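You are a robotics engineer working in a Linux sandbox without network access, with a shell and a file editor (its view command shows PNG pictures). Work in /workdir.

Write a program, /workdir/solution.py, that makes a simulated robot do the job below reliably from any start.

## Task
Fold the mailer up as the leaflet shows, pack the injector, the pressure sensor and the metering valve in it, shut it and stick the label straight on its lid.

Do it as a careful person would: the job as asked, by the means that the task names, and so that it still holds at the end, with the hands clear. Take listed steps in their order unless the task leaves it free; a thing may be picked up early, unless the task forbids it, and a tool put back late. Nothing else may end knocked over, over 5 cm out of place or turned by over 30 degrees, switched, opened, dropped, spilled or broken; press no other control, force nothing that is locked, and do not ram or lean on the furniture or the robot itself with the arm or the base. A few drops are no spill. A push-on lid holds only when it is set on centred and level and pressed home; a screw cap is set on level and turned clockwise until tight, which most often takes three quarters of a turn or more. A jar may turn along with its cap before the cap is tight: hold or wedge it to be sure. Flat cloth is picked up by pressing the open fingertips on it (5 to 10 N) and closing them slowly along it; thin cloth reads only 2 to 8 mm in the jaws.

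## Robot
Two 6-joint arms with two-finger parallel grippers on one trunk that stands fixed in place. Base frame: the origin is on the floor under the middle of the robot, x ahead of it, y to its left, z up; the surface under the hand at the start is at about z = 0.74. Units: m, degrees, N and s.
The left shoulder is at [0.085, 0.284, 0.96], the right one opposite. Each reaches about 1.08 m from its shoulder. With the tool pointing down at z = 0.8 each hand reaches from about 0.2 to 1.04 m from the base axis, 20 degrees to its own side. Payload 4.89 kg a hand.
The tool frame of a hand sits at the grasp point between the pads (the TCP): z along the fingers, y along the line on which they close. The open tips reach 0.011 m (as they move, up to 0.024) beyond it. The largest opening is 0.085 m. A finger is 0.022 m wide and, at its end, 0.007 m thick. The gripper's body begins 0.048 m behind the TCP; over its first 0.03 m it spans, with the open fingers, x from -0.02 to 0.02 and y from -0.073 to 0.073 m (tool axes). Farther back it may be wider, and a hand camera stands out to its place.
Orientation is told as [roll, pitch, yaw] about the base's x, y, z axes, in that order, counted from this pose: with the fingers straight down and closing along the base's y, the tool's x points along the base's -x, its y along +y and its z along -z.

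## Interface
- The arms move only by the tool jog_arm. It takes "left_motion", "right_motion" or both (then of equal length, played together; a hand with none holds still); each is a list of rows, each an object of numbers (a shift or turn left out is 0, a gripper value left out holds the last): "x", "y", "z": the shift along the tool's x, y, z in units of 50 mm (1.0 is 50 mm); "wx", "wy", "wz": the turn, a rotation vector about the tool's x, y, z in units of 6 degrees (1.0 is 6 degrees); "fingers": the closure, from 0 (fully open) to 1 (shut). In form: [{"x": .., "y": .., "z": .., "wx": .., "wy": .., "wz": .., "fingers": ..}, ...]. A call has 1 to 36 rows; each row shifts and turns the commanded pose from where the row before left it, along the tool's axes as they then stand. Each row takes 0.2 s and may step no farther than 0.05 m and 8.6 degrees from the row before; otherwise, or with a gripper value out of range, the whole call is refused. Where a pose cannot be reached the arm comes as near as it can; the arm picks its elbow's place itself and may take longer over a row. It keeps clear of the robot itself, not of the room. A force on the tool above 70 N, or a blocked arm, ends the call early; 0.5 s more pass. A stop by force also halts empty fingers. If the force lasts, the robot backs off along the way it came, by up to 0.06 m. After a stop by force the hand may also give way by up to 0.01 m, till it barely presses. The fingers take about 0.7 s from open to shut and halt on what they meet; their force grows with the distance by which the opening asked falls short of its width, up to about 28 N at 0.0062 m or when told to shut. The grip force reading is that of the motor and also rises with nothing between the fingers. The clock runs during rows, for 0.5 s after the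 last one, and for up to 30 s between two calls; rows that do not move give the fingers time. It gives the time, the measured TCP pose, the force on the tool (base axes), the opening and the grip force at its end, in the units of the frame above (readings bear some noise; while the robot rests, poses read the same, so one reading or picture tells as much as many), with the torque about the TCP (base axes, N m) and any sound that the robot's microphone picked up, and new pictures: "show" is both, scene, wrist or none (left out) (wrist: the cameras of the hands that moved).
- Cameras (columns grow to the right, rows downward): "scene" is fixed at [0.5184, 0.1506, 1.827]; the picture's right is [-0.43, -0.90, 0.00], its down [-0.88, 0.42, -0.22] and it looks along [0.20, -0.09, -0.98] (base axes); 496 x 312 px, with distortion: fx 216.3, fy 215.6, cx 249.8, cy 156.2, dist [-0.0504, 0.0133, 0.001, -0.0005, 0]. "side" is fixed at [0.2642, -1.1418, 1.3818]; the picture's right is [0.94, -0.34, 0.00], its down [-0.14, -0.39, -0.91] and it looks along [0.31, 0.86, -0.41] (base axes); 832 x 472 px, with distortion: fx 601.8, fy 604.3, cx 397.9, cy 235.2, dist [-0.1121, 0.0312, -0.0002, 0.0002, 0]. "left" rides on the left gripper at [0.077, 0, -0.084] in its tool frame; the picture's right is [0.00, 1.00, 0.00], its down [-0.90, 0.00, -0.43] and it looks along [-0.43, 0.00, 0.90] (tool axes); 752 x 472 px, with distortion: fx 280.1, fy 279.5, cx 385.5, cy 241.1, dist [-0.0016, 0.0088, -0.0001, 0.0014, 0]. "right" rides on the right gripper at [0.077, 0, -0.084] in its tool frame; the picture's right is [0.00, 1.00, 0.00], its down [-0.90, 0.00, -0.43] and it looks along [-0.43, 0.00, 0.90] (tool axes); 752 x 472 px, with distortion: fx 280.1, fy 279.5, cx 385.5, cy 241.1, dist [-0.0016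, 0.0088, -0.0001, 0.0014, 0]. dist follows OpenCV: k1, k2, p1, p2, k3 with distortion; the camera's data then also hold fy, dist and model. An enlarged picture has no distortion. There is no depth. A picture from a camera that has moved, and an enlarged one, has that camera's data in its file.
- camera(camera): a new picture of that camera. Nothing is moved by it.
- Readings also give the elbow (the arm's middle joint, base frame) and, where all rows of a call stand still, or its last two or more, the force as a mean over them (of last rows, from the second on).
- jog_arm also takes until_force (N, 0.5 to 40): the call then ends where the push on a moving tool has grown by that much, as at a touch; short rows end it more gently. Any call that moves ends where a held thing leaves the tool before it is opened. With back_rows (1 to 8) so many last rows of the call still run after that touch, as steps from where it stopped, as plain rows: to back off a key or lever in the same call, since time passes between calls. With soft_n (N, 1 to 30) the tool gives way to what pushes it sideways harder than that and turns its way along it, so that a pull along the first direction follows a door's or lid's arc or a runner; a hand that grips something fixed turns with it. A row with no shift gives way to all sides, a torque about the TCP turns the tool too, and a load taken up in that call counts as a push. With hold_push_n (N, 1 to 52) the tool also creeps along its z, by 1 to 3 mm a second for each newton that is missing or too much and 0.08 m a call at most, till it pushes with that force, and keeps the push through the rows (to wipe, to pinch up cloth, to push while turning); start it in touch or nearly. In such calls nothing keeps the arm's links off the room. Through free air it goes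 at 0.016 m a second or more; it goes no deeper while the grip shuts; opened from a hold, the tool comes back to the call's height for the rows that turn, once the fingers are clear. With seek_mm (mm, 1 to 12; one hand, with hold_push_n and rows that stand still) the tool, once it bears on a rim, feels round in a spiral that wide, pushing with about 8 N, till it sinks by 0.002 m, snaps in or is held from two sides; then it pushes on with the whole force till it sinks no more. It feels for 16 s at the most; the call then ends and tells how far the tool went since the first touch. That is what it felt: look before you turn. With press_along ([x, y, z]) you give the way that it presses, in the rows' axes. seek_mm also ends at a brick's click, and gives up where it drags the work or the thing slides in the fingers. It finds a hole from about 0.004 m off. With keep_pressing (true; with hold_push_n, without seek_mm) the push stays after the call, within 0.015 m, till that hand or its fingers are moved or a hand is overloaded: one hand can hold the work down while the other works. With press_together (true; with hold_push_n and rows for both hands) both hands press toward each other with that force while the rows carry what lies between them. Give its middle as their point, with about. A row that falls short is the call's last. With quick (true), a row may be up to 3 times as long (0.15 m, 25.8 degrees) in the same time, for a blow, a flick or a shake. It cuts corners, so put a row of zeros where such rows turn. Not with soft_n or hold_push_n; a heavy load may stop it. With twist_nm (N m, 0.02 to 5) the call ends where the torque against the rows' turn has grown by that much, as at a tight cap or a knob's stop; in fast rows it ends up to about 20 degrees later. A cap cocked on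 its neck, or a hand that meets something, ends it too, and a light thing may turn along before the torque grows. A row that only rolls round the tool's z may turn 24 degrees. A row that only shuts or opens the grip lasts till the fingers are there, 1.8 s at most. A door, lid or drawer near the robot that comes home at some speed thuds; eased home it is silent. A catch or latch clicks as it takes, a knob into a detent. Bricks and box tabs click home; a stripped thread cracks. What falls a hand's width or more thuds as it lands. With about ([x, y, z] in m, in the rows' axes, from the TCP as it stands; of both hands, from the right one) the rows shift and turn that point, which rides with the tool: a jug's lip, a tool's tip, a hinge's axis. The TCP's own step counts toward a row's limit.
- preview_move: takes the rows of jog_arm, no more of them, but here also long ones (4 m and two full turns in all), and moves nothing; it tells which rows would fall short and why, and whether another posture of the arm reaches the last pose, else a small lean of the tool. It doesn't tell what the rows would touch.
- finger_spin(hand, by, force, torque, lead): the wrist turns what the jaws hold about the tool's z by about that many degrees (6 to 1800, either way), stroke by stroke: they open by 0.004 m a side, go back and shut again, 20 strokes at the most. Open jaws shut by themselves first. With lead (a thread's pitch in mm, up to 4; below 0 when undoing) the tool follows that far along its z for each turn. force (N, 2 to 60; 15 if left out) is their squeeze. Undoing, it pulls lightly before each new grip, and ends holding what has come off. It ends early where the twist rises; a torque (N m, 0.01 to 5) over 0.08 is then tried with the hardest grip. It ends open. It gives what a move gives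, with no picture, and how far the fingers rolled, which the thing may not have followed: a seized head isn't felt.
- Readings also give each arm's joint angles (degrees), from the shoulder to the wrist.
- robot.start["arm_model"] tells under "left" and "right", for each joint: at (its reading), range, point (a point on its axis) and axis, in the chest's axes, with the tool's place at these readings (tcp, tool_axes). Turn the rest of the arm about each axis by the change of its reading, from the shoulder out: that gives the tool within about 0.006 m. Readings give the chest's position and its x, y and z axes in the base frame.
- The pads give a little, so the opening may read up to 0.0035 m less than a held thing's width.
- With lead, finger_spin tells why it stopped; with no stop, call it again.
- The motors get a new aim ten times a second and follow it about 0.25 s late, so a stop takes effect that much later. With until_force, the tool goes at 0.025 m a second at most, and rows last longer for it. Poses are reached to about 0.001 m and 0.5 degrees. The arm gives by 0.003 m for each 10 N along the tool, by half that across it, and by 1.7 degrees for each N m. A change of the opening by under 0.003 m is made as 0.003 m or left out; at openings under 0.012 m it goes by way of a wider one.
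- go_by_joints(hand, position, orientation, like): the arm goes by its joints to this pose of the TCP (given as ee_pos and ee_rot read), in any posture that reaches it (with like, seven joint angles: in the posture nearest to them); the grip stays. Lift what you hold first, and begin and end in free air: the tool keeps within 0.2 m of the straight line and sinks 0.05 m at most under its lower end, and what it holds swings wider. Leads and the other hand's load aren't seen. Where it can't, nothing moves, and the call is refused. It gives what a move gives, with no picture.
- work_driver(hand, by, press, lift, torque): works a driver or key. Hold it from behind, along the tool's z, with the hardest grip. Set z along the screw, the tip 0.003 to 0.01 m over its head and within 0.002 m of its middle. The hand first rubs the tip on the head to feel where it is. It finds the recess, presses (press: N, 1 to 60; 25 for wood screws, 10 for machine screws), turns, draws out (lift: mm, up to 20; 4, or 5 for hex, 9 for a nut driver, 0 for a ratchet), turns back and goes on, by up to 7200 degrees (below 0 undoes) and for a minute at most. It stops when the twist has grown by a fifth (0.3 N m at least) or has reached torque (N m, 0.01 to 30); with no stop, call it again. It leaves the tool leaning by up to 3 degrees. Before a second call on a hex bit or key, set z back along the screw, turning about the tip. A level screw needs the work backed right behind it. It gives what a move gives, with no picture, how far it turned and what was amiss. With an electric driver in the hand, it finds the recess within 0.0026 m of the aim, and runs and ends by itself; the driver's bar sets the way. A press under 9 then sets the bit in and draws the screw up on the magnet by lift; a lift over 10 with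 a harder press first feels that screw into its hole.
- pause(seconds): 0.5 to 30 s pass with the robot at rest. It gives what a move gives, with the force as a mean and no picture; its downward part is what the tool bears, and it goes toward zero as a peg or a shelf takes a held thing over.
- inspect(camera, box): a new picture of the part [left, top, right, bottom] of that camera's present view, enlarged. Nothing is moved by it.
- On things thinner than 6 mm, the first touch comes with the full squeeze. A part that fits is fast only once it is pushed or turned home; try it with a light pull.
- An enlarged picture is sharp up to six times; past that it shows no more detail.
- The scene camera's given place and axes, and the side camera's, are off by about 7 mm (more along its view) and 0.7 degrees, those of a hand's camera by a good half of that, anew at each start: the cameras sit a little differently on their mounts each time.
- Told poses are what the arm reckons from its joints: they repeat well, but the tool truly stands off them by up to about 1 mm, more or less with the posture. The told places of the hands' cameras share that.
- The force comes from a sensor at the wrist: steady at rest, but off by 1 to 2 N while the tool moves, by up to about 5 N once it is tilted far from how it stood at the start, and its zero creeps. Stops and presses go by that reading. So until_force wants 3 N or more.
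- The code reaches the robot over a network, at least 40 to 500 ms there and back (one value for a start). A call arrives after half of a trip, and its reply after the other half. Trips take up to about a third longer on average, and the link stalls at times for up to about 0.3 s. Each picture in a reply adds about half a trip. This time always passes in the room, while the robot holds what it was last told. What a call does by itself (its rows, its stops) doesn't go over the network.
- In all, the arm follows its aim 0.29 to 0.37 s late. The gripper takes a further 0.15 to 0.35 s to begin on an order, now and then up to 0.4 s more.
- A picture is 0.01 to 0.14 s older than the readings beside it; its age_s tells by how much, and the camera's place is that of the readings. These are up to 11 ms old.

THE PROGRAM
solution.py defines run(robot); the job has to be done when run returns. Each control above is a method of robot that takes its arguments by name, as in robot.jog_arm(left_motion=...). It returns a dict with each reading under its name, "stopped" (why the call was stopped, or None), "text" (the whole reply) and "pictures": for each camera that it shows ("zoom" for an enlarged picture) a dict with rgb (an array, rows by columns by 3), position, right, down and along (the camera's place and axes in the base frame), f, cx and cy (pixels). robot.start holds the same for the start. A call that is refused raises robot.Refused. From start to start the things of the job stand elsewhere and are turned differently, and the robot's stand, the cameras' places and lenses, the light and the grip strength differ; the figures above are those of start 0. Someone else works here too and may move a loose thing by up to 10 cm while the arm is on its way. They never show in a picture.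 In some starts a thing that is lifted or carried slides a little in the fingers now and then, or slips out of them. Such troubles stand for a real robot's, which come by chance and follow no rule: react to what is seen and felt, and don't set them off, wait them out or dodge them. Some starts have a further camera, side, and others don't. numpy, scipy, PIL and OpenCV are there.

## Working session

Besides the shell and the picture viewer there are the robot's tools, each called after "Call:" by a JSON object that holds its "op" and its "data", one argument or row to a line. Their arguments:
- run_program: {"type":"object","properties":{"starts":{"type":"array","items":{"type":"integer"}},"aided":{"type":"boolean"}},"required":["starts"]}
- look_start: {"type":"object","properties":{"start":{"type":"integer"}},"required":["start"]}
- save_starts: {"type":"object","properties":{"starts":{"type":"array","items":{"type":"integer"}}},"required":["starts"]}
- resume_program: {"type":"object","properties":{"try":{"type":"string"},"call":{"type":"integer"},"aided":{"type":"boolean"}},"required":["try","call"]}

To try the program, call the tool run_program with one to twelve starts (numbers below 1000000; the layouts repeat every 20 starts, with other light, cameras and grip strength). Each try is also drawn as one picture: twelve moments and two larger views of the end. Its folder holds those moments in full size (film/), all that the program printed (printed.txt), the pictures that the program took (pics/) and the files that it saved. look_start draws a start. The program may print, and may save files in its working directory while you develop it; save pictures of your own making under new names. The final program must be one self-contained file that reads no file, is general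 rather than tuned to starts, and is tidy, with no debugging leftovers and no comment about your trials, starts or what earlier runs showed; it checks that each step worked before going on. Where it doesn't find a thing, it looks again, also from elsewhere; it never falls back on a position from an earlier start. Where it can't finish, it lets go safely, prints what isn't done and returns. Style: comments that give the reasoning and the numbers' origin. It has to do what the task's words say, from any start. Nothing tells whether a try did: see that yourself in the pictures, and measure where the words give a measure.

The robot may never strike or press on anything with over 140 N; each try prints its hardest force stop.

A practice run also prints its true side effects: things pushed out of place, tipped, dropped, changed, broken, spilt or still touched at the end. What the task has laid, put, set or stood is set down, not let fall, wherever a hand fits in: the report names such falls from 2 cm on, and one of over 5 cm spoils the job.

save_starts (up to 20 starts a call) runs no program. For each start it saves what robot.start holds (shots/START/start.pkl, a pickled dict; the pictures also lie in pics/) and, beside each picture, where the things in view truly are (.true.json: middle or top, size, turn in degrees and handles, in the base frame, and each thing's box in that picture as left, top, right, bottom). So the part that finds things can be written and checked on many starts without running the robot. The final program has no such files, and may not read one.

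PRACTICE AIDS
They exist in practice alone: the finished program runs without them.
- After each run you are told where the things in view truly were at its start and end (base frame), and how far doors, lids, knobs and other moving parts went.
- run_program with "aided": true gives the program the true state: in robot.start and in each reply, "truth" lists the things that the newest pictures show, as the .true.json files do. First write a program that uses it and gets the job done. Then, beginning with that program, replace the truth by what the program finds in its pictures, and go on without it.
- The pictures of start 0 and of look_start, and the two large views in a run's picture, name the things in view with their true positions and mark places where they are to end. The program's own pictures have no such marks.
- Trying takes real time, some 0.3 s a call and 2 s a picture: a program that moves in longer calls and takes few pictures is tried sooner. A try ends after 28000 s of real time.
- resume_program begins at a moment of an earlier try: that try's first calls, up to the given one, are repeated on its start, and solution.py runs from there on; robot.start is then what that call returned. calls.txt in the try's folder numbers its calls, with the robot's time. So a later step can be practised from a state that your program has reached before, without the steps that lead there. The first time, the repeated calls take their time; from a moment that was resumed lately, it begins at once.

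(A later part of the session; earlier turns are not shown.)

```bash
cd /workdir && cat f/e_job.py f/g_parts.py f/h_place.py
```

```text
# ---------------------------------------------------------------- keeping track

POSE_SPREAD = {'x': 8, 'y': 8, 'yaw': 4}


class Job:
    """What is known about the table and the things on it, and the looks that keep it up to date."""

    def __init__(self, robot):
        self.robot, self.rig = robot, Rig(robot)
        self.mounts = {s: np.zeros(6) for s in HAND}
        self.mailer = {}        # x, y, yaw and the angles of its creases
        self.parts = {}         # name: (frame, the side that a port is on)
        self.holding = {}       # side: how that hand holds the mailer down
        self.edge = self.left_end = self.leaflet = self.label = None

    @property
    def box(self):
        return frame_of(self.mailer)

    def angle(self, crease):
        return self.mailer.get(crease, 0.0)

    def picture(self, s):
        data = self.robot.camera(camera=HAND[s])['pictures'][HAND[s]]
        DEV.picture(self, s, data)  #dev
        return Picture(data, self.mounts[s], min(max(self.rig.gap(s), 0), OPEN))

    def pictures_from(self, waypoints):
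        """Moves hands to their waypoints in free air and takes a picture with each."""
        try:
            self.rig.move({s: [waypoint] for s, waypoint in waypoints.items()})
        except Bump as why:
            if 'out of reach' not in str(why):    # a picture from short of there may do as well
                raise
        return [self.picture(s) for s in waypoints]

    def lookout(self, s, higher=0):
        """Where a hand waits: clear of every fold, with the mailer in view."""
        b = self.box
        return viewpoint(b.world((s * 200, -120, 310 + higher)), b.world((s * 10, 25, 20)), b.yaw + 90 + s * 20)[:2]

    def look(self, *outcomes, view=lookout, hands=HAND):
        """Sees with the free hands where the mailer is. outcomes: the angles at which the creases
        that were worked on may rest, if not as before. Returns whether the first one is seen."""
        states = [{**self.mailer, **outcome} for outcome in (*outcomes, {})]
        DEV.before(self)  #dev
        for higher in (0, 110, 55):
            pictures = self.pictures_from({s: view(self, s, higher) for s in hands if s not in self.holding})
            found = track_mailer(pictures, states)
            if found:
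                self.mailer = found
                DEV.look(self, pictures, outcomes[0] if outcomes else {})  #dev
                return all(found[crease] == states[0].get(crease) for crease in found if crease in PANELS)
        raise GiveUp('the mailer was lost from sight')

    def back_off(self):
        """Lets go and lifts both hands straight out of the work."""
        for s in HAND:
            for _ in range(2):
                try:
                    self.rig.lift_off(s, max(50, 200 - self.rig.pose(s)[0][2]))
                    break
                except Bump:
                    continue
        self.holding.clear()

    def insist(self, act, worked, tries=3):
        """Repeats an action till its check is passed."""
        for _ in range(tries):
            DEV.say(self, 'try')  #dev
            try:
                act()
            except Bump as why:  #dev
                DEV.say(self, f'BUMP {why}')  #dev
                self.back_off()  #dev
            except Bump:
                self.back_off()
            if worked():
                return
        raise GiveUp(f'it failed {tries} times')


def track_mailer(pictures, states):
    """The state that the pictures bear out best, at the place where they show it, or None. A true
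    fit has 100 outline points or more on a picture's edges, a false one under 30."""
    for shifts in ([(0, 0)], itertools.product((-70, 0, 70), repeat=2)):    # it may have been moved
        guesses = [{**state, 'x': state['x'] + x, 'y': state['y'] + y} for x, y in shifts for state in states]
        best = max((climb(pictures, guess, {'x': 8, 'y': 8, 'yaw': 3}, 3) for guess in guesses), key=lambda t: t[1])[0]
        # Creases rest within some degrees of their usual angles, which must not shift the place.
        fitted, points = refine(pictures, best, {**POSE_SPREAD, **{crease: 6 for crease in PANELS if best.get(crease)}})
        DEV.fit = points / len(pictures)  #dev
        if points > 80 * len(pictures):
            break
    return {**best, **{key: fitted[key] for key in POSE_SPREAD}} if points > 35 * len(pictures) else None


# ---------------------------------------------------------------- the survey

def find_blank(job):
    """Finds the flat blank and, on it, how the hand cameras really sit: its size is known, and
    views with the wrists turned both ways tell a camera's offset from the blank's place."""
    for x, y, z in ((440, 200, 480), (420, 260, 540), (520, 170, 520), (440, 200, 480)):
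        wide = job.pictures_from({s: viewpoint(V(x, -s * y, z), V(x + 240, -s * (y - 50), 0)) for s in HAND})
        state, seen = search_mailer(wide, {})
        if seen < 500:    # cm^2; the blank has 960
            continue
        middle, pictures = frame_of(state).world((0, 50, 0)), list(wide)
        for back, out, up, yaw in ((-20, 240, 380, 65), (160, 130, 360, -45)):
            pictures += job.pictures_from({s: viewpoint(middle + V(-back, -s * out, up), middle, s * yaw) for s in HAND})
        for mount in job.mounts.values():
            mount[:] = 0
        state, _ = refine(pictures, state, POSE_SPREAD, list(job.mounts.values()))
        # All views agree on one place unless someone moved the blank meanwhile.
        if all(refine([picture], state, {'x': 0.01})[1] > 50 for picture in pictures):
            job.mailer, _ = refine(pictures, state, POSE_SPREAD, list(job.mounts.values()))
            DEV.look(job, pictures, {})  #dev
            return wide
    raise GiveUp('the blank was not found')


def feel_edge(job, about):
    """The table's near edge by touch, to the right of the blank. The pictures put it up to 35 mm
    too near, as they take the top's front face for table."""
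    rig, y = job.rig, min(corners(job.mailer)[:, 1].min() - 40, -200)
    at = lambda x, z: Frame(x, y, 0).at((0, 0, z), DOWN)
    for x in about - V(25, 85):
        rig.go(1, at(x, 200), at(x, 12))
        if not rig.go(1, at(x, -12), step=4, until_force=5):
            touched = rig.go(1, at(x + 170, -12), step=2.5, until_force=4)
            front = rig.tip(1)[0]
            rig.go(1, at(front - 20, -12), at(front - 20, 200))
            if touched:
                return front + PAD_HALF_WIDTH
        rig.go(1, at(x, 200))
    raise GiveUp("the table's edge was not found")


def overhead(x, y, height):
    return viewpoint(V(x - 30, y, height), V(x, y, 0))


def parts_in(picture, names):
    """The named parts that a picture shows."""
    found = {}
    for name in PATTERNS:
        matches = [(score, frame, port) for port, pattern in zip((1, -1), PATTERNS[name]) for score, frame in pattern.find(picture)]
        # The injector's yellow cap beside its black body looks a little like the sensor.
        taken = [frame.world((17, port * 21, 0)) for other, (frame, port) in found.items() if other == 'injector']
        for score, frame, port in sorted(matches, key=lambda match: -match[0]):
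            if score > 0.5 and all(np.linalg.norm(frame.world((-8, 0, 0)) - cap) > 14 for cap in taken):
                found[name] = Frame(*frame.origin[:2], frame.yaw), port
                DEV.part(name, score, found[name])  #dev
                break
    return {name: found[name] for name in names if name in found}


def find_parts(job, names):
    """Looks over the left of the table, then farther round, till all the named parts are seen."""
    missing = set(names)
    for x, y, height in ((190, 300, 400), (100, 380, 330), (310, 280, 330), (120, 150, 360), (300, 100, 360), (200, -50, 420)):
        if missing:
            picture, = job.pictures_from({-1: overhead(job.edge + x, y, height)})
            found = parts_in(picture, missing)
            job.parts.update(found)
            missing -= set(found)
    if missing:
        raise GiveUp(f'not found: {", ".join(sorted(missing))}')


def find_feeder(job):
    for x, y in ((250, -370), (160, -330), (360, -300), (330, -480), (160, -480), (250, -180)):
        picture, = job.pictures_from({1: viewpoint(V(job.edge + x - 130, y, 430), V(job.edge + x, y, 0))})
        matches = FEEDER.find(picture)
        if matches and matches[0][0] > 0.42:
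            job.label = LABEL.find(picture, matches[0][1])[0][1]
            DEV.part('label', matches[0][0], (job.label, 1))  #dev
            return
    raise GiveUp('the label feeder was not found')


def survey(job):
    right, left = find_blank(job)
    about, job.left_end = table_bounds(left, right)
    job.leaflet = leaflet_foot([left, right], about)
    job.edge = about + 20
    find_parts(job, PATTERNS)
    job.edge = feel_edge(job, about)
    find_feeder(job)
    DEV.say(job, f'edge {about:.0f} {job.edge:.1f} left {job.left_end} leaflet {job.leaflet.origin.round()} {job.leaflet.yaw}')  #dev


# ---------------------------------------------------------------- handling the parts

# name: (where along it to grip, near its centre of mass and clear of flanges; its width there; the rectangle it covers)
GRIPS = {'metering valve': (7, 22, (-35, 37, -21, 21)),
         'pressure sensor': (-2, 23, (-31, 32, -13, 13)),
         'injector': (-10, 19, (-75, 75, -12, 28))}
# Heights of the fingertips. At the first the pads span a part's axis. Parts are carried as low as
# they can be, in case one slips: just over the other parts, or over the mailer's wall.
GRIP_HEIGHT, CARRY_HEIGHT, OVER_WALL = 5.5, 40, 78


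def upright(yaw):
    return rot('z', yaw) @ DOWN


def spinning(job, end, yaw):
    """The left hand's path to a TCP place, with the wrist turning to a yaw the way that the numbers
    go, which keeps it off the end of its range."""
    start, axes = job.rig.aim[-1]
    now = math.degrees(math.atan2(-axes[0, 1], axes[1, 1]))
    return [(start + (end - start) * k, upright(now + (yaw - now) * k)) for k in (1 / 3, 2 / 3, 1)]


def gripping(name, place, yaw, height):
    """The hand's pose for a part at a place, with the fingertips that high over the table."""
    along_part, width, _ = GRIPS[name]
    return place.at((along_part, 0, height), upright(yaw - place.yaw), width)[:2]


def pick_up(job, name):
    """Lifts a part with the left hand. Returns the wrist's yaw, or None if the part didn't come."""
    rig, wide = job.rig, GRIPS[name][1] + 22
    at = lambda height: gripping(name, part, yaw, height)
    for _ in range(4):
        part = job.parts[name][0]
        yaw = wrap(part.yaw, 180)
        rig.sync(-1)
        above = at(max(rig.aim[-1][0][2] / 2, 150) - 20)[0]
        rig.go(-1, *spinning(job, above, yaw))
        # A last look from close by, as it may have been moved since it was seen.
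        seen = parts_in(job.pictures_from({-1: (*at(76), 60)})[0], [name])
        if not seen:
            rig.go(-1, (above,))
            find_parts(job, [name])
            continue
        job.parts.update(seen)
        part, was = seen[name][0], part
        if np.linalg.norm(part.origin - was.origin) < 12 and abs(wrap(part.yaw - was.yaw)) < 15:
            yaw += wrap(part.yaw - was.yaw)
            break
    else:
        return None
    rig.go(-1, (*at(36), wide))
    if not rig.go(-1, at(GRIP_HEIGHT), step=5, until_force=6):
        rig.go(-1, (None, None, 0), (), (), ())
        if 12 < rig.gap(-1) < 32 and carry(job, [at(CARRY_HEIGHT), ()], step=25):
            return yaw
    find_again(job, name)
    return None


def carry(job, path, **options):
    """Returns whether the part is still in the fingers afterward."""
    return job.rig.go(-1, *path, carrying=True, **options) != 'lost' and job.rig.gap(-1) > 12


def find_again(job, name):
    """After a miss or a slip."""
    DEV.say(job, f'SLIP or miss {name}')  #dev
    job.rig.go(-1, (None, None, GRIPS[name][1] + 22), (), (job.rig.aim[-1][0] + 120 * UP,))
    find_parts(job, [name])


def set_down(job, name, seat, out):
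    """Lowers the held part toward seat till it rests, lets go and draws back to out.
    Returns whether it was still in the fingers when it got there."""
    if not carry(job, [seat], step=3, until_force=3.5):
        return False
    job.rig.go(-1, (None, None, GRIPS[name][1] + 6), ())
    job.rig.go(-1, out, step=15)
    job.rig.sync(-1)
    return True


def put_on_table(job, name, place, yaw, height=CARRY_HEIGHT):
    at = lambda z: gripping(name, place, yaw, z)
    job.rig.go(-1, (V(*job.rig.aim[-1][0][:2], at(height)[0][2]),))
    if carry(job, spinning(job, at(height)[0], yaw) + [at(14)]) and set_down(job, name, at(-2), at(90)):
        job.parts[name] = place, job.parts[name][1]
    else:
        find_again(job, name)


def handle(job, name, deliver):
    """Picks a part up and has deliver(yaw) take it on. Where that is stopped, the part is put back."""
    yaw = pick_up(job, name)
    if yaw is not None:
        try:
            deliver(yaw)
        except (Bump, GiveUp):
            if job.rig.gap(-1) < 12 or job.rig.reply['left_grip_force'] < 8:
                raise
            put_on_table(job, name, job.parts[name][0], yaw, OVER_WALL)


def move_part(job, name, to):
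    handle(job, name, lambda yaw: put_on_table(job, name, to, yaw + wrap(to.yaw - job.parts[name][0].yaw)))

# ---------------------------------------------------------------- bringing the blank to the edge
# A finger can't get under card that lies flat, so the blank is folded where its front wall and the
# front corners of its end flaps overhang the table's edge.

OVERHANG = 15    # from the table's edge to the middle of the base
# Rectangles (u0, u1, v0, v1) about that place which the folding hands and the card sweep:
# lower than a part is high, and lower than the feeder is.
LOW_SWEEP = [(-275, 275, -100, 235), (-140, 140, 235, 310)]
HIGH_SWEEP = [(0, 305, -100, 128), (0, 240, 128, 158), (0, 337, 35, 100), (0, 140, 158, 310)]
FEEDER_OUTLINE = [(-60, 60, -7, 111), (-45, 45, -30, 0)]
LEAFLET_OUTLINE = [(-210, 210, 0, 200)]
# Where a finger may drag the blank. On small panels the table's friction acts close under it.
DRAG_POINTS = [(s * u, v, 0) for s in HAND for u, v in ((185, 25), (122, -70), (122, 70), (112, 155))]


def cloud(frame, rectangles, step=6):
    """Points (x, y) all over rectangles in a frame."""
    points = [(u, v, 0) for u0, u1, v0, v1 in rectangles
              for u in np.linspace(u0, u1, int((u1 - u0) / step) + 2) for v in np.linspace(v0, v1, int((v1 - v0) / step) + 2)]
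    return frame.world(points)[:, :2]


def part_cloud(name, frame, port):
    u0, u1, v0, v1 = GRIPS[name][2]
    return cloud(frame, [(u0, u1, *sorted((port * v0, port * v1)))], 8)


def blank_points():
    """Points all over the flat blank and along its rim."""
    points = []
    for _, _, _, outline in PANELS.values():
        ring = V(*outline, outline[0])
        points += [np.linspace(a, b, int(np.linalg.norm(b - a) / 14) + 2)[:-1] for a, b in zip(ring, ring[1:])]
        points += [[p for p in np.mgrid[-210:211:30, -90:241:30].reshape(2, -1).T
                    if cv2.pointPolygonTest(ring.astype(np.float32), tuple(map(float, p)), False) > 0] or ring[:1]]
    return np.pad(np.vstack(points), ((0, 0), (0, 1)))


def plan_route(job, goal, fixed):
    """Frames that take the blank to goal, and the points that it passes over. It goes straight, or
    by way of a place with room to turn; whichever is shortest, keeps off the feeder and the
    leaflet, and has the fewest parts in its way."""
    start, points, pivot = job.box, blank_points(), V(0, 50, 0)    # it is most compact about that point
    parts = [KDTree(part_cloud(name, *part)) for name, part in job.parts.items()]
    needed = min(15, fixed.query(start.world(points)[:, :2])[0].min() - 3)
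    first, last, swing = start.world(pivot)[:2], goal.world(pivot)[:2], wrap(goal.yaw - start.yaw)
    plans = [[(*first, 0), (*last, swing)]]
    for x, y in itertools.product((25, 60, 95), (0, 40, 80, 120)):
        spot = last + (x, y)
        for turn in (swing, swing - math.copysign(360, swing)) if abs(swing) > 110 else (swing,):
            plans += [[(*first, 0), (*spot, 0), (*spot, turn), (*last, turn)], [(*first, 0), (*spot, turn), (*last, turn)]]
    best = None
    for plan in plans:
        plan, poses = V(*plan), []
        for a, b in zip(plan, plan[1:]):
            poses += list(np.linspace(a, b, int(max(np.linalg.norm((b - a)[:2]) / 10, abs(b - a)[2] / 3.5)) + 2)[1:])
        route = [Frame(*((x, y) - (rot('z', start.yaw + turn) @ pivot)[:2]), start.yaw + turn) for x, y, turn in poses]
        swept = np.vstack([frame.world(points)[:, :2] for frame in route])
        room = min(fixed.query(swept, distance_upper_bound=20)[0].min(), 20)
        cost = len(route) + 100 * max(needed - room, 0) + 200 * (drag_stroke(job, route, fixed)[0] == 0)
        cost += 25 * sum(part.query(swept, distance_upper_bound=12)[0].min() < 12 for part in parts)
        if best is None or cost < best[0]:
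            best = cost, route, swept
    return best[1:]


def drag_stroke(job, route, fixed):
    """How many frames of a route two fingers can follow without a new hold, and their two points.
    They have to stay over the table, off the feeder and the leaflet, and the hands side by side."""
    tracks = np.array([frame.world(DRAG_POINTS)[:, :2] for frame in [job.box] + route])
    free = (tracks[..., 0] > job.edge + 22) & (fixed.query(tracks)[0] > 50)
    strokes = []
    for left, right in itertools.permutations(range(len(DRAG_POINTS)), 2):
        apart = tracks[:, left, 1] - tracks[:, right, 1]
        count = int(np.cumprod(free[:, left] & free[:, right] & (apart > 215)).sum())
        strokes.append((max(count - 1, 0), apart[:max(count, 1)].mean(), {-1: DRAG_POINTS[left], 1: DRAG_POINTS[right]}))
    count, _, points = max(strokes, key=lambda stroke: stroke[:2])
    return count, points


def drag(job, route, points):
    """Two shut fingers press 6 mm into their give, about 14 N each; they grip the card better than
    the card does the table."""
    rig, start = job.rig, job.box
    at = lambda frame, s, z: frame.at(V(*points[s]) + z * UP, upright(-frame.yaw))
    rig.move({s: [at(start, s, 130), at(start, s, 8)] for s in HAND})
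    rig.move({s: [at(start, s, -3)] for s in HAND}, step=4)
    rig.move({s: [at(frame, s, -3) for frame in route] + [()] for s in HAND}, step=12)
    rig.move({s: [at(route[-1], s, 10), at(route[-1], s, 130)] for s in HAND})
    job.mailer.update(x=route[-1].origin[0], y=route[-1].origin[1], yaw=wrap(route[-1].yaw))


def free_spot(job, name, busy, fixed):
    """The nearest place for a part that is clear of the work, with room for the fingers round it."""
    part, port = job.parts[name]
    others = KDTree(np.vstack([part_cloud(other, *place) for other, place in job.parts.items() if other != name]))
    spots = []
    for yaw in part.yaw + V(0, -wrap(part.yaw, 180), -wrap(part.yaw - 90, 180)):
        shape = part_cloud(name, Frame(0, 0, yaw), port)
        places = np.mgrid[job.edge:min(job.edge + 450, 960):15, 100:job.left_end:15].reshape(2, -1).T
        points = places[:, None] + shape
        room = np.min([busy.query(points)[0] - 20, fixed.query(points)[0] - 50, others.query(points)[0] - 35,
                       points[..., 0] - job.edge - 40, job.left_end - 25 - points[..., 1]], (0, 2))
        cost = np.linalg.norm(places - part.origin[:2], axis=1) + abs(yaw - part.yaw) - 30 * np.minimum(room, 0)
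        spots.append((cost.min(), Frame(*places[np.argmin(cost)], yaw)))
    return min(spots, key=lambda spot: spot[0])[1]


def bring_to_edge(job):
    """Moves the parts that are in the way aside and drags the blank to where it is folded: as far
    right as the feeder allows, so that few parts have to be moved."""
    feeder = cloud(job.label, FEEDER_OUTLINE)
    fixed = KDTree(np.vstack([feeder, cloud(job.leaflet, LEAFLET_OUTLINE)]))
    for y in range(-50, 151, 10):
        goal = Frame(job.edge + OVERHANG, y, -90)
        if KDTree(feeder).query(cloud(goal, HIGH_SWEEP))[0].min() > 18:
            break
    for _ in range(16):
        route, swept = plan_route(job, goal, fixed)
        busy = KDTree(np.vstack([swept, cloud(goal, LOW_SWEEP, 8)]))
        in_the_way = [name for name, part in job.parts.items() if busy.query(part_cloud(name, *part))[0].min() < 12]
        off = goal.local(job.box.origin)
        DEV.say(job, f'goal {goal.origin.round()} off {off.round()} route {len(route)} way {in_the_way}')  #dev
        try:
            if in_the_way:
                name = max(in_the_way, key=lambda name: job.parts[name][0].origin[1])
                move_part(job, name, free_spot(job, name, busy, fixed))
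                if len(in_the_way) > 1:
                    continue
                find_parts(job, PATTERNS)
            elif abs(off[0]) < 10 and abs(off[1]) < 4.5 and abs(wrap(job.box.yaw - goal.yaw)) < 2.5:
                return
            else:
                count, points = drag_stroke(job, route, fixed)
                DEV.say(job, f'stroke {count} {points}')  #dev
                drag(job, route[:max(count, 1)], points)
        except Bump:
            job.back_off()
        middle = job.box.world((0, 50, 0))
        job.look(view=lambda _, s, higher: viewpoint(middle + V(-150, -s * 170, 340 + higher), middle, s * 20))
    raise GiveUp('it would not come to its place')
```

```bash
cd /workdir && cat f/j_lid.py; cat build.py
```

```text
# ---------------------------------------------------------------- the lid

HINGE = V(0, HALF_WIDTH, CARD / 2 + WALL_HEIGHT)


def along(angle):
    """The direction of a panel that leans forward from upright by that angle."""
    return V(0, -sind(angle), cosd(angle))


def brim(lid):
    return HINGE + LID_WIDTH * along(lid)


def fold_wing(job, s):
    """Turns the wing in loosely held, as far as the wrist can; then pinches it flat against the lid,
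    from where it springs back to a right angle."""
    take_hold(job, -s, pin)
    b, rig, root = job.box, job.rig, HINGE + V(s * LID_LENGTH, 0, 52)

    def held(fold, gap=6, out=0):
        return b.at(root + (20 + out) * V(s * cosd(fold), -sind(fold), 0), sided(s, -fold, 55, 90 - fold), gap)

    def over(u, front, back):
        """One finger that far in front of the lid, and the other that far (negative: behind it)."""
        return b.at(root + V(s * u, -(front + back) / 2, -3), sided(s, 0, 55, 90), front - back)

    rig.go(s, b.at((s * 185, 30, 190), sided(s, 0, 40, 90), 40), held(0, 40, 45), held(0, 40), held(0), (), ())
    rig.go(s, *map(held, range(8, 121, 8)))
    rig.go(s, held(105), held(90), held(75, 12), held(62, 24), held(62, 24, 42))
    rig.go(s, over(55, 26, -16), over(20, 26, -16), over(2, 25, -16), over(-5, 23, -4), over(-32, 21, -3))
    rig.go(s, over(-30, 5, -2), (), (), ())
    rig.go(s, over(-30, 24, -8), over(-5, 26, -12), over(20, 26, -12), over(70, 26, -12))


def fold_tuck_flap(job):
    """Turns the flap in while tipping the lid back, which keeps the wrist above the table and leaves
    the box open for packing."""
    take_hold(job, -1, pin)
    b, rig = job.box, job.rig

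    def held(lid, fold, gap=7, out=0):
        return b.at(brim(lid) + V(25, 0, 0) + (20 + out) * along(lid + fold), rot('x', lid + fold) @ tool(0, 20, 90), gap)

    lid, fold = job.angle('lid'), job.angle('tuck flap')
    rig.go(1, b.at((110, -20, 215), tool(0, 20, 90), 40), held(lid, fold, 40, 50), held(lid, fold, 40), held(lid, fold), (), ())
    rig.go(1, *[held(*step) for step in np.linspace((lid, fold), (-70, 138), 13)[1:]])
    rig.go(1, held(-73, 120), held(-74, 100))
    rig.go(1, held(-62, 90), held(-48, 80), held(-36, 72, 24), held(-34, 68, 24, 50))


def shut_lid(job):
    """The back finger brings the lid forward. Then the front finger bends the tuck flap in under it,
    so that its edge passes inside the front wall, and the lid is pushed down."""
    take_hold(job, -1, steady)
    b, rig = job.box, job.rig

    def on_lid(lid, below=20):
        return brim(lid) - below * along(max(lid, 0)) + CARD / 2 * along(lid - 90)

    def behind(p, lean, gap):
        """The inner edge of the back fingertip at p."""
        return b.at(p + V(-5, 0, 1.5) + along(lean + 90) * gap / 2, rot('x', lean) @ tool(0, 8, 90), gap)

    def spanning(lid, fold):
        span = on_lid(lid) - brim(lid) - 27 * along(lid + fold) - CARD / 2 * along(lid + fold - 90)
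        return behind(on_lid(lid), math.degrees(math.atan2(span[2], span[1])), np.linalg.norm(span))

    first = min(job.angle('lid'), 57) - 15
    sweep = [(first, -60), (first, 0)] + [(lid, np.interp(lid, (0, 30), (12, 20))) for lid in (-30, -15, 0, 15, 30, 42, 50) if lid > first]
    rig.go(1, b.at((40, 70, 225), tool(0, 8, 90), 80), *[behind(on_lid(*step), 0, 80) for step in sweep])
    rig.go(1, behind(on_lid(50), -8, 80), behind(on_lid(50), -8, 43), (), spanning(50, 70), spanning(50, 85))
    rig.go(1, spanning(50, 100), spanning(52, 112), spanning(56, 120), ())
    rig.go(1, spanning(62, 119), spanning(67, 116), spanning(70, 113))
    rig.go(1, behind(on_lid(72), 14, 46), *[behind(on_lid(lid), 6, 55) for lid in (80, 87, 94)])
    rig.go(1, behind(on_lid(90) + 95 * UP, 8, 55))
    release(job)


def past_the_hinge(job, s, higher):
    """A lid that is ajar hardly shows from the front, so the nearer hand looks from behind."""
    b = job.box
    if s != (1 if b.origin[1] < 0 else -1):
        return job.lookout(s, higher)
    return viewpoint(b.world((s * 100, 150, 260 + higher / 2)), b.world((0, 105, 50)), b.yaw + 90 + s * 90)


# ---------------------------------------------------------------- packing

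# name: (u and v of the grip, forward lean of the hand, which keeps its knuckles off the lid).
# Valve and sensor lie along the back wall and the injector in front of them, its port forward.
SEATS = {'metering valve': (39, 23, 17), 'pressure sensor': (-48, 24, 17), 'injector': (4, -6, -2)}


def in_box(job, name):
    """Whether all of the part lies between the walls, give or take what a picture tells."""
    points = np.pad(part_cloud(name, *job.parts[name]), ((0, 0), (0, 1)))
    return bool(np.all(abs(job.box.local(points)[:, :2]) < (HALF_LENGTH, HALF_WIDTH + 8)))


def pack_part(job, name):
    (u, v, lean), width, rig = SEATS[name], GRIPS[name][1], job.rig

    def deliver(yaw):
        part, port = job.parts[name]
        turn = wrap(yaw + job.box.yaw + (180 if port > 0 else 0) - part.yaw) - job.box.yaw
        beside = lambda z: job.box.at((-215, -10, z), upright(turn), width)[0]
        put = lambda z: job.box.at(V(port * u, v, CARD + GRIP_HEIGHT) + z * along(lean), rot('x', lean) @ upright(turn), width)[:2]
        held = carry(job, spinning(job, beside(CARRY_HEIGHT), job.box.yaw + turn))
        if held:
            job.look(hands=[1])
            held = carry(job, [(beside(OVER_WALL),), put(OVER_WALL - 8)])
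        if held and rig.go(-1, put(12), step=5, until_force=8, carrying=True) == 'touch':
            raise Bump('something is in the way')
        if held and rig.gap(-1) > 12 and set_down(job, name, put(-4), put(75)):
            rig.go(-1, job.box.at((-130, -20, 140), rot('x', lean) @ upright(turn), width)[:2])
            picture, = job.pictures_from({-1: viewpoint(job.box.world((0, -35, 330)), job.box.origin, job.box.yaw + 90)})
            seen = parts_in(picture, [name])
            job.parts.update(seen)
            if not seen:
                find_parts(job, [name])
        else:
            find_again(job, name)

    job.look()
    handle(job, name, deliver)


# ---------------------------------------------------------------- the label
# Half of it sticks out of the feeder. It peels off with about 10 N if it is lifted by the very corner;
# held nearer its middle it clings hard enough to lift the feeder.

LABEL_GRIP, LABEL_TOOL = V(43, -14.5, 2.1), tool(-90, 65, 90)
LID_TOP = 54.5


def label_grip(frame, shift=(0, 0, 0), gap=0):
    return frame.at(LABEL_GRIP + shift, LABEL_TOOL, gap)


def see_label(job):
    """From close by, for the corner has to be met within a few mm."""
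    for _ in range(3):
        was = job.label
        picture, = job.pictures_from({1: viewpoint(was.world((0, -110, 215)), was.origin, was.yaw + 90)})
        matches = FEEDER.find(picture, was)
        if matches[0][0] < 0.42:
            find_feeder(job)
            continue
        score, job.label = LABEL.find(picture, matches[0][1])[0]
        DEV.part('label', score, (job.label, 1))  #dev
        if np.linalg.norm(job.label.origin - was.origin) < 15:
            return
    raise GiveUp('the label was not found')


def take_label(job):
    """Where the label still pulls after a short lift, it is let go and gripped farther out."""
    rig = job.rig
    for outward in (0, 2, 3):
        see_label(job)
        at = lambda v, z, gap=0: label_grip(job.label, (outward, v, z), gap)
        rig.go(1, job.label.at((43, -90, 110), tool(-90, 30, 90), 30), at(-45, 25, 30), at(0, 0, 30))
        free = rig.force(1)[2]
        rig.go(1, at(0, 0), (), (), ())
        rig.go(1, at(0, 16), (), (), (), step=2)
        if free - rig.force(1)[2] < 7:
            rig.go(1, at(0, 40), at(-30, 70), step=10)
            return
        rig.go(1, at(0, 0), at(0, 0, 12), (), at(-30, 0, 12), step=3)
        rig.go(1, at(-45, 25, 30), at(-60, 90, 30))
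    raise GiveUp('the label would not peel off')


def label_spot(job):
    """Right of the lid's middle, as on the leaflet."""
    return Frame(*job.box.world((20, 0, 0))[:2], job.box.yaw, LID_TOP)


def lay_label(job):
    """Lays the held label loosely on the lid, and anew till it is seen to lie straight, as it may
    have turned in the fingers. Returns the frame for the right hand's grip, or None if that is empty."""
    rig, shift, turn = job.rig, np.zeros(3), 0.0
    for _ in range(4):
        spot = label_spot(job)
        grip = Frame(*spot.world(shift)[:2], spot.yaw + turn, LID_TOP)
        rig.go(1, label_grip(grip, (0, -10, 80)), label_grip(grip, (0, 0, 35)), step=20)
        rig.go(1, label_grip(grip, (0, 4, 19)), label_grip(grip, (0, 1, 7)), step=4)
        picture, = job.pictures_from({-1: viewpoint(spot.world((-130, 10, 240)), spot.origin, spot.yaw + 60)})
        job.mailer = track_mailer([picture], [job.mailer]) or job.mailer
        score, label = LABEL.find(picture, spot, LID_TOP + 4)[0]
        DEV.part('label', score, (label, 1))  #dev
        spot, planned = label_spot(job), spot
        if score > 0.5:
            if np.linalg.norm(spot.local(label.origin)[:2]) < 7 and abs(wrap(label.yaw - spot.yaw)) < 2.5:
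                return grip
            shift, turn = label.local(grip.origin), wrap(grip.yaw - label.yaw)
        rig.go(1, label_grip(grip, (0, 0, 35)), step=8)
        if score <= 0.5 and np.linalg.norm(spot.origin - planned.origin) < 10:
            rig.go(1, label_grip(grip, (0, -40, 110)))
            return None
    raise GiveUp('the label would not lie straight')


def stick_label(job):
    """It only sticks where it is pressed, and it clings to the finger under it: the left hand presses
    it down before the right one draws out, and then dabs it all over."""
    let_go(job)
    for _ in range(3):
        take_label(job)
        grip = lay_label(job)
        if grip:
            break
    else:
        raise GiveUp('the label did not come with the hand')
    rig, spot = job.rig, label_spot(job)
    dab = lambda u, v, z: spot.at((u + PAD_HALF_WIDTH, v, z), sided(-1, 0, 12, 90), on=UP)
    rig.go(-1, spot.at((-90, 0, 110), sided(-1, 0, 25)), dab(-60, 14, 70), dab(-20, 14, 30), dab(-20, 14, 4))
    rig.go(-1, dab(-20, 14, -8), (), step=3)
    rig.go(1, (None, None, 8), (), ())
    rig.go(1, label_grip(grip, (0, -11, 7))[:2], label_grip(grip, (0, -25, 12))[:2], step=1.5)
    rig.go(1, label_grip(grip, (0, -50, 60))[:2], job.box.at((150, -90, 170), tool(-90, 30, 60), 8), job.lookout(1))
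    rig.go(-1, dab(-20, 14, 10))
    for v in (20, 0, -20):
        rig.go(-1, *[point for u in range(-36, 37, 18) for point in (dab(u, v, 10), dab(u, v, -4), (), dab(u, v, 10))], step=20)
    rig.go(-1, dab(36, -20, 70))
    picture, = job.pictures_from({-1: viewpoint(spot.world((0, -30, 260)), spot.origin, spot.yaw + 90)})
    job.mailer = track_mailer([picture], [job.mailer]) or job.mailer
    score, label = LABEL.find(picture, label_spot(job), LID_TOP)[0]
    DEV.part('label', score, (label, 1))  #dev
    if score < 0.7 or abs(wrap(label.yaw - job.box.yaw)) > 5:
        raise GiveUp('it does not lie straight on the lid')
"""build.py [final] [last=N] [steps=N] [over=0/1] [resume=RUN_startS:STEP,...] [extra=file]"""
import sys, glob, re, pickle, base64
o = dict(a.split('=') if '=' in a else (a, 1) for a in sys.argv[1:])
src = ''.join(open(f).read() for f in sorted(glob.glob('f/[a-z]_*.py')))
if 'final' in o:
    src = ''.join(l for l in src.splitlines(True) if not l.rstrip().endswith('#dev'))
    assert 'DEV' not in src
else:
    res = ''
    if 'resume' in o:
        sts = []
        for item in o['resume'].split(','):
            run, step = item.split(':'); st = pickle.load(open(f'runs/{run}/states.pkl', 'rb'))[int(step)]
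            if 'clock' not in st: st['clock'] = float(re.search(rf'=== step {step} .* t=(\d+)', open(f'runs/{run}/log.txt').read()).group(1))
            print('resume', run, 'call', st['call']); sts.append(st)
        res = base64.b64encode(pickle.dumps(sts)).decode()
    src += f"\n\nRESUME = {res!r}\nLAST = {o.get('last', 99)}\nCOUNT = {o.get('steps', 99)}\nOVERRIDE = {o.get('over', 0)}\n" + open('devhooks.py').read()
    if 'extra' in o: src += open(o['extra']).read()
compile(src, 'solution.py', 'exec'); open('solution.py', 'w').write(src); print(len(src.splitlines()), 'lines')
```

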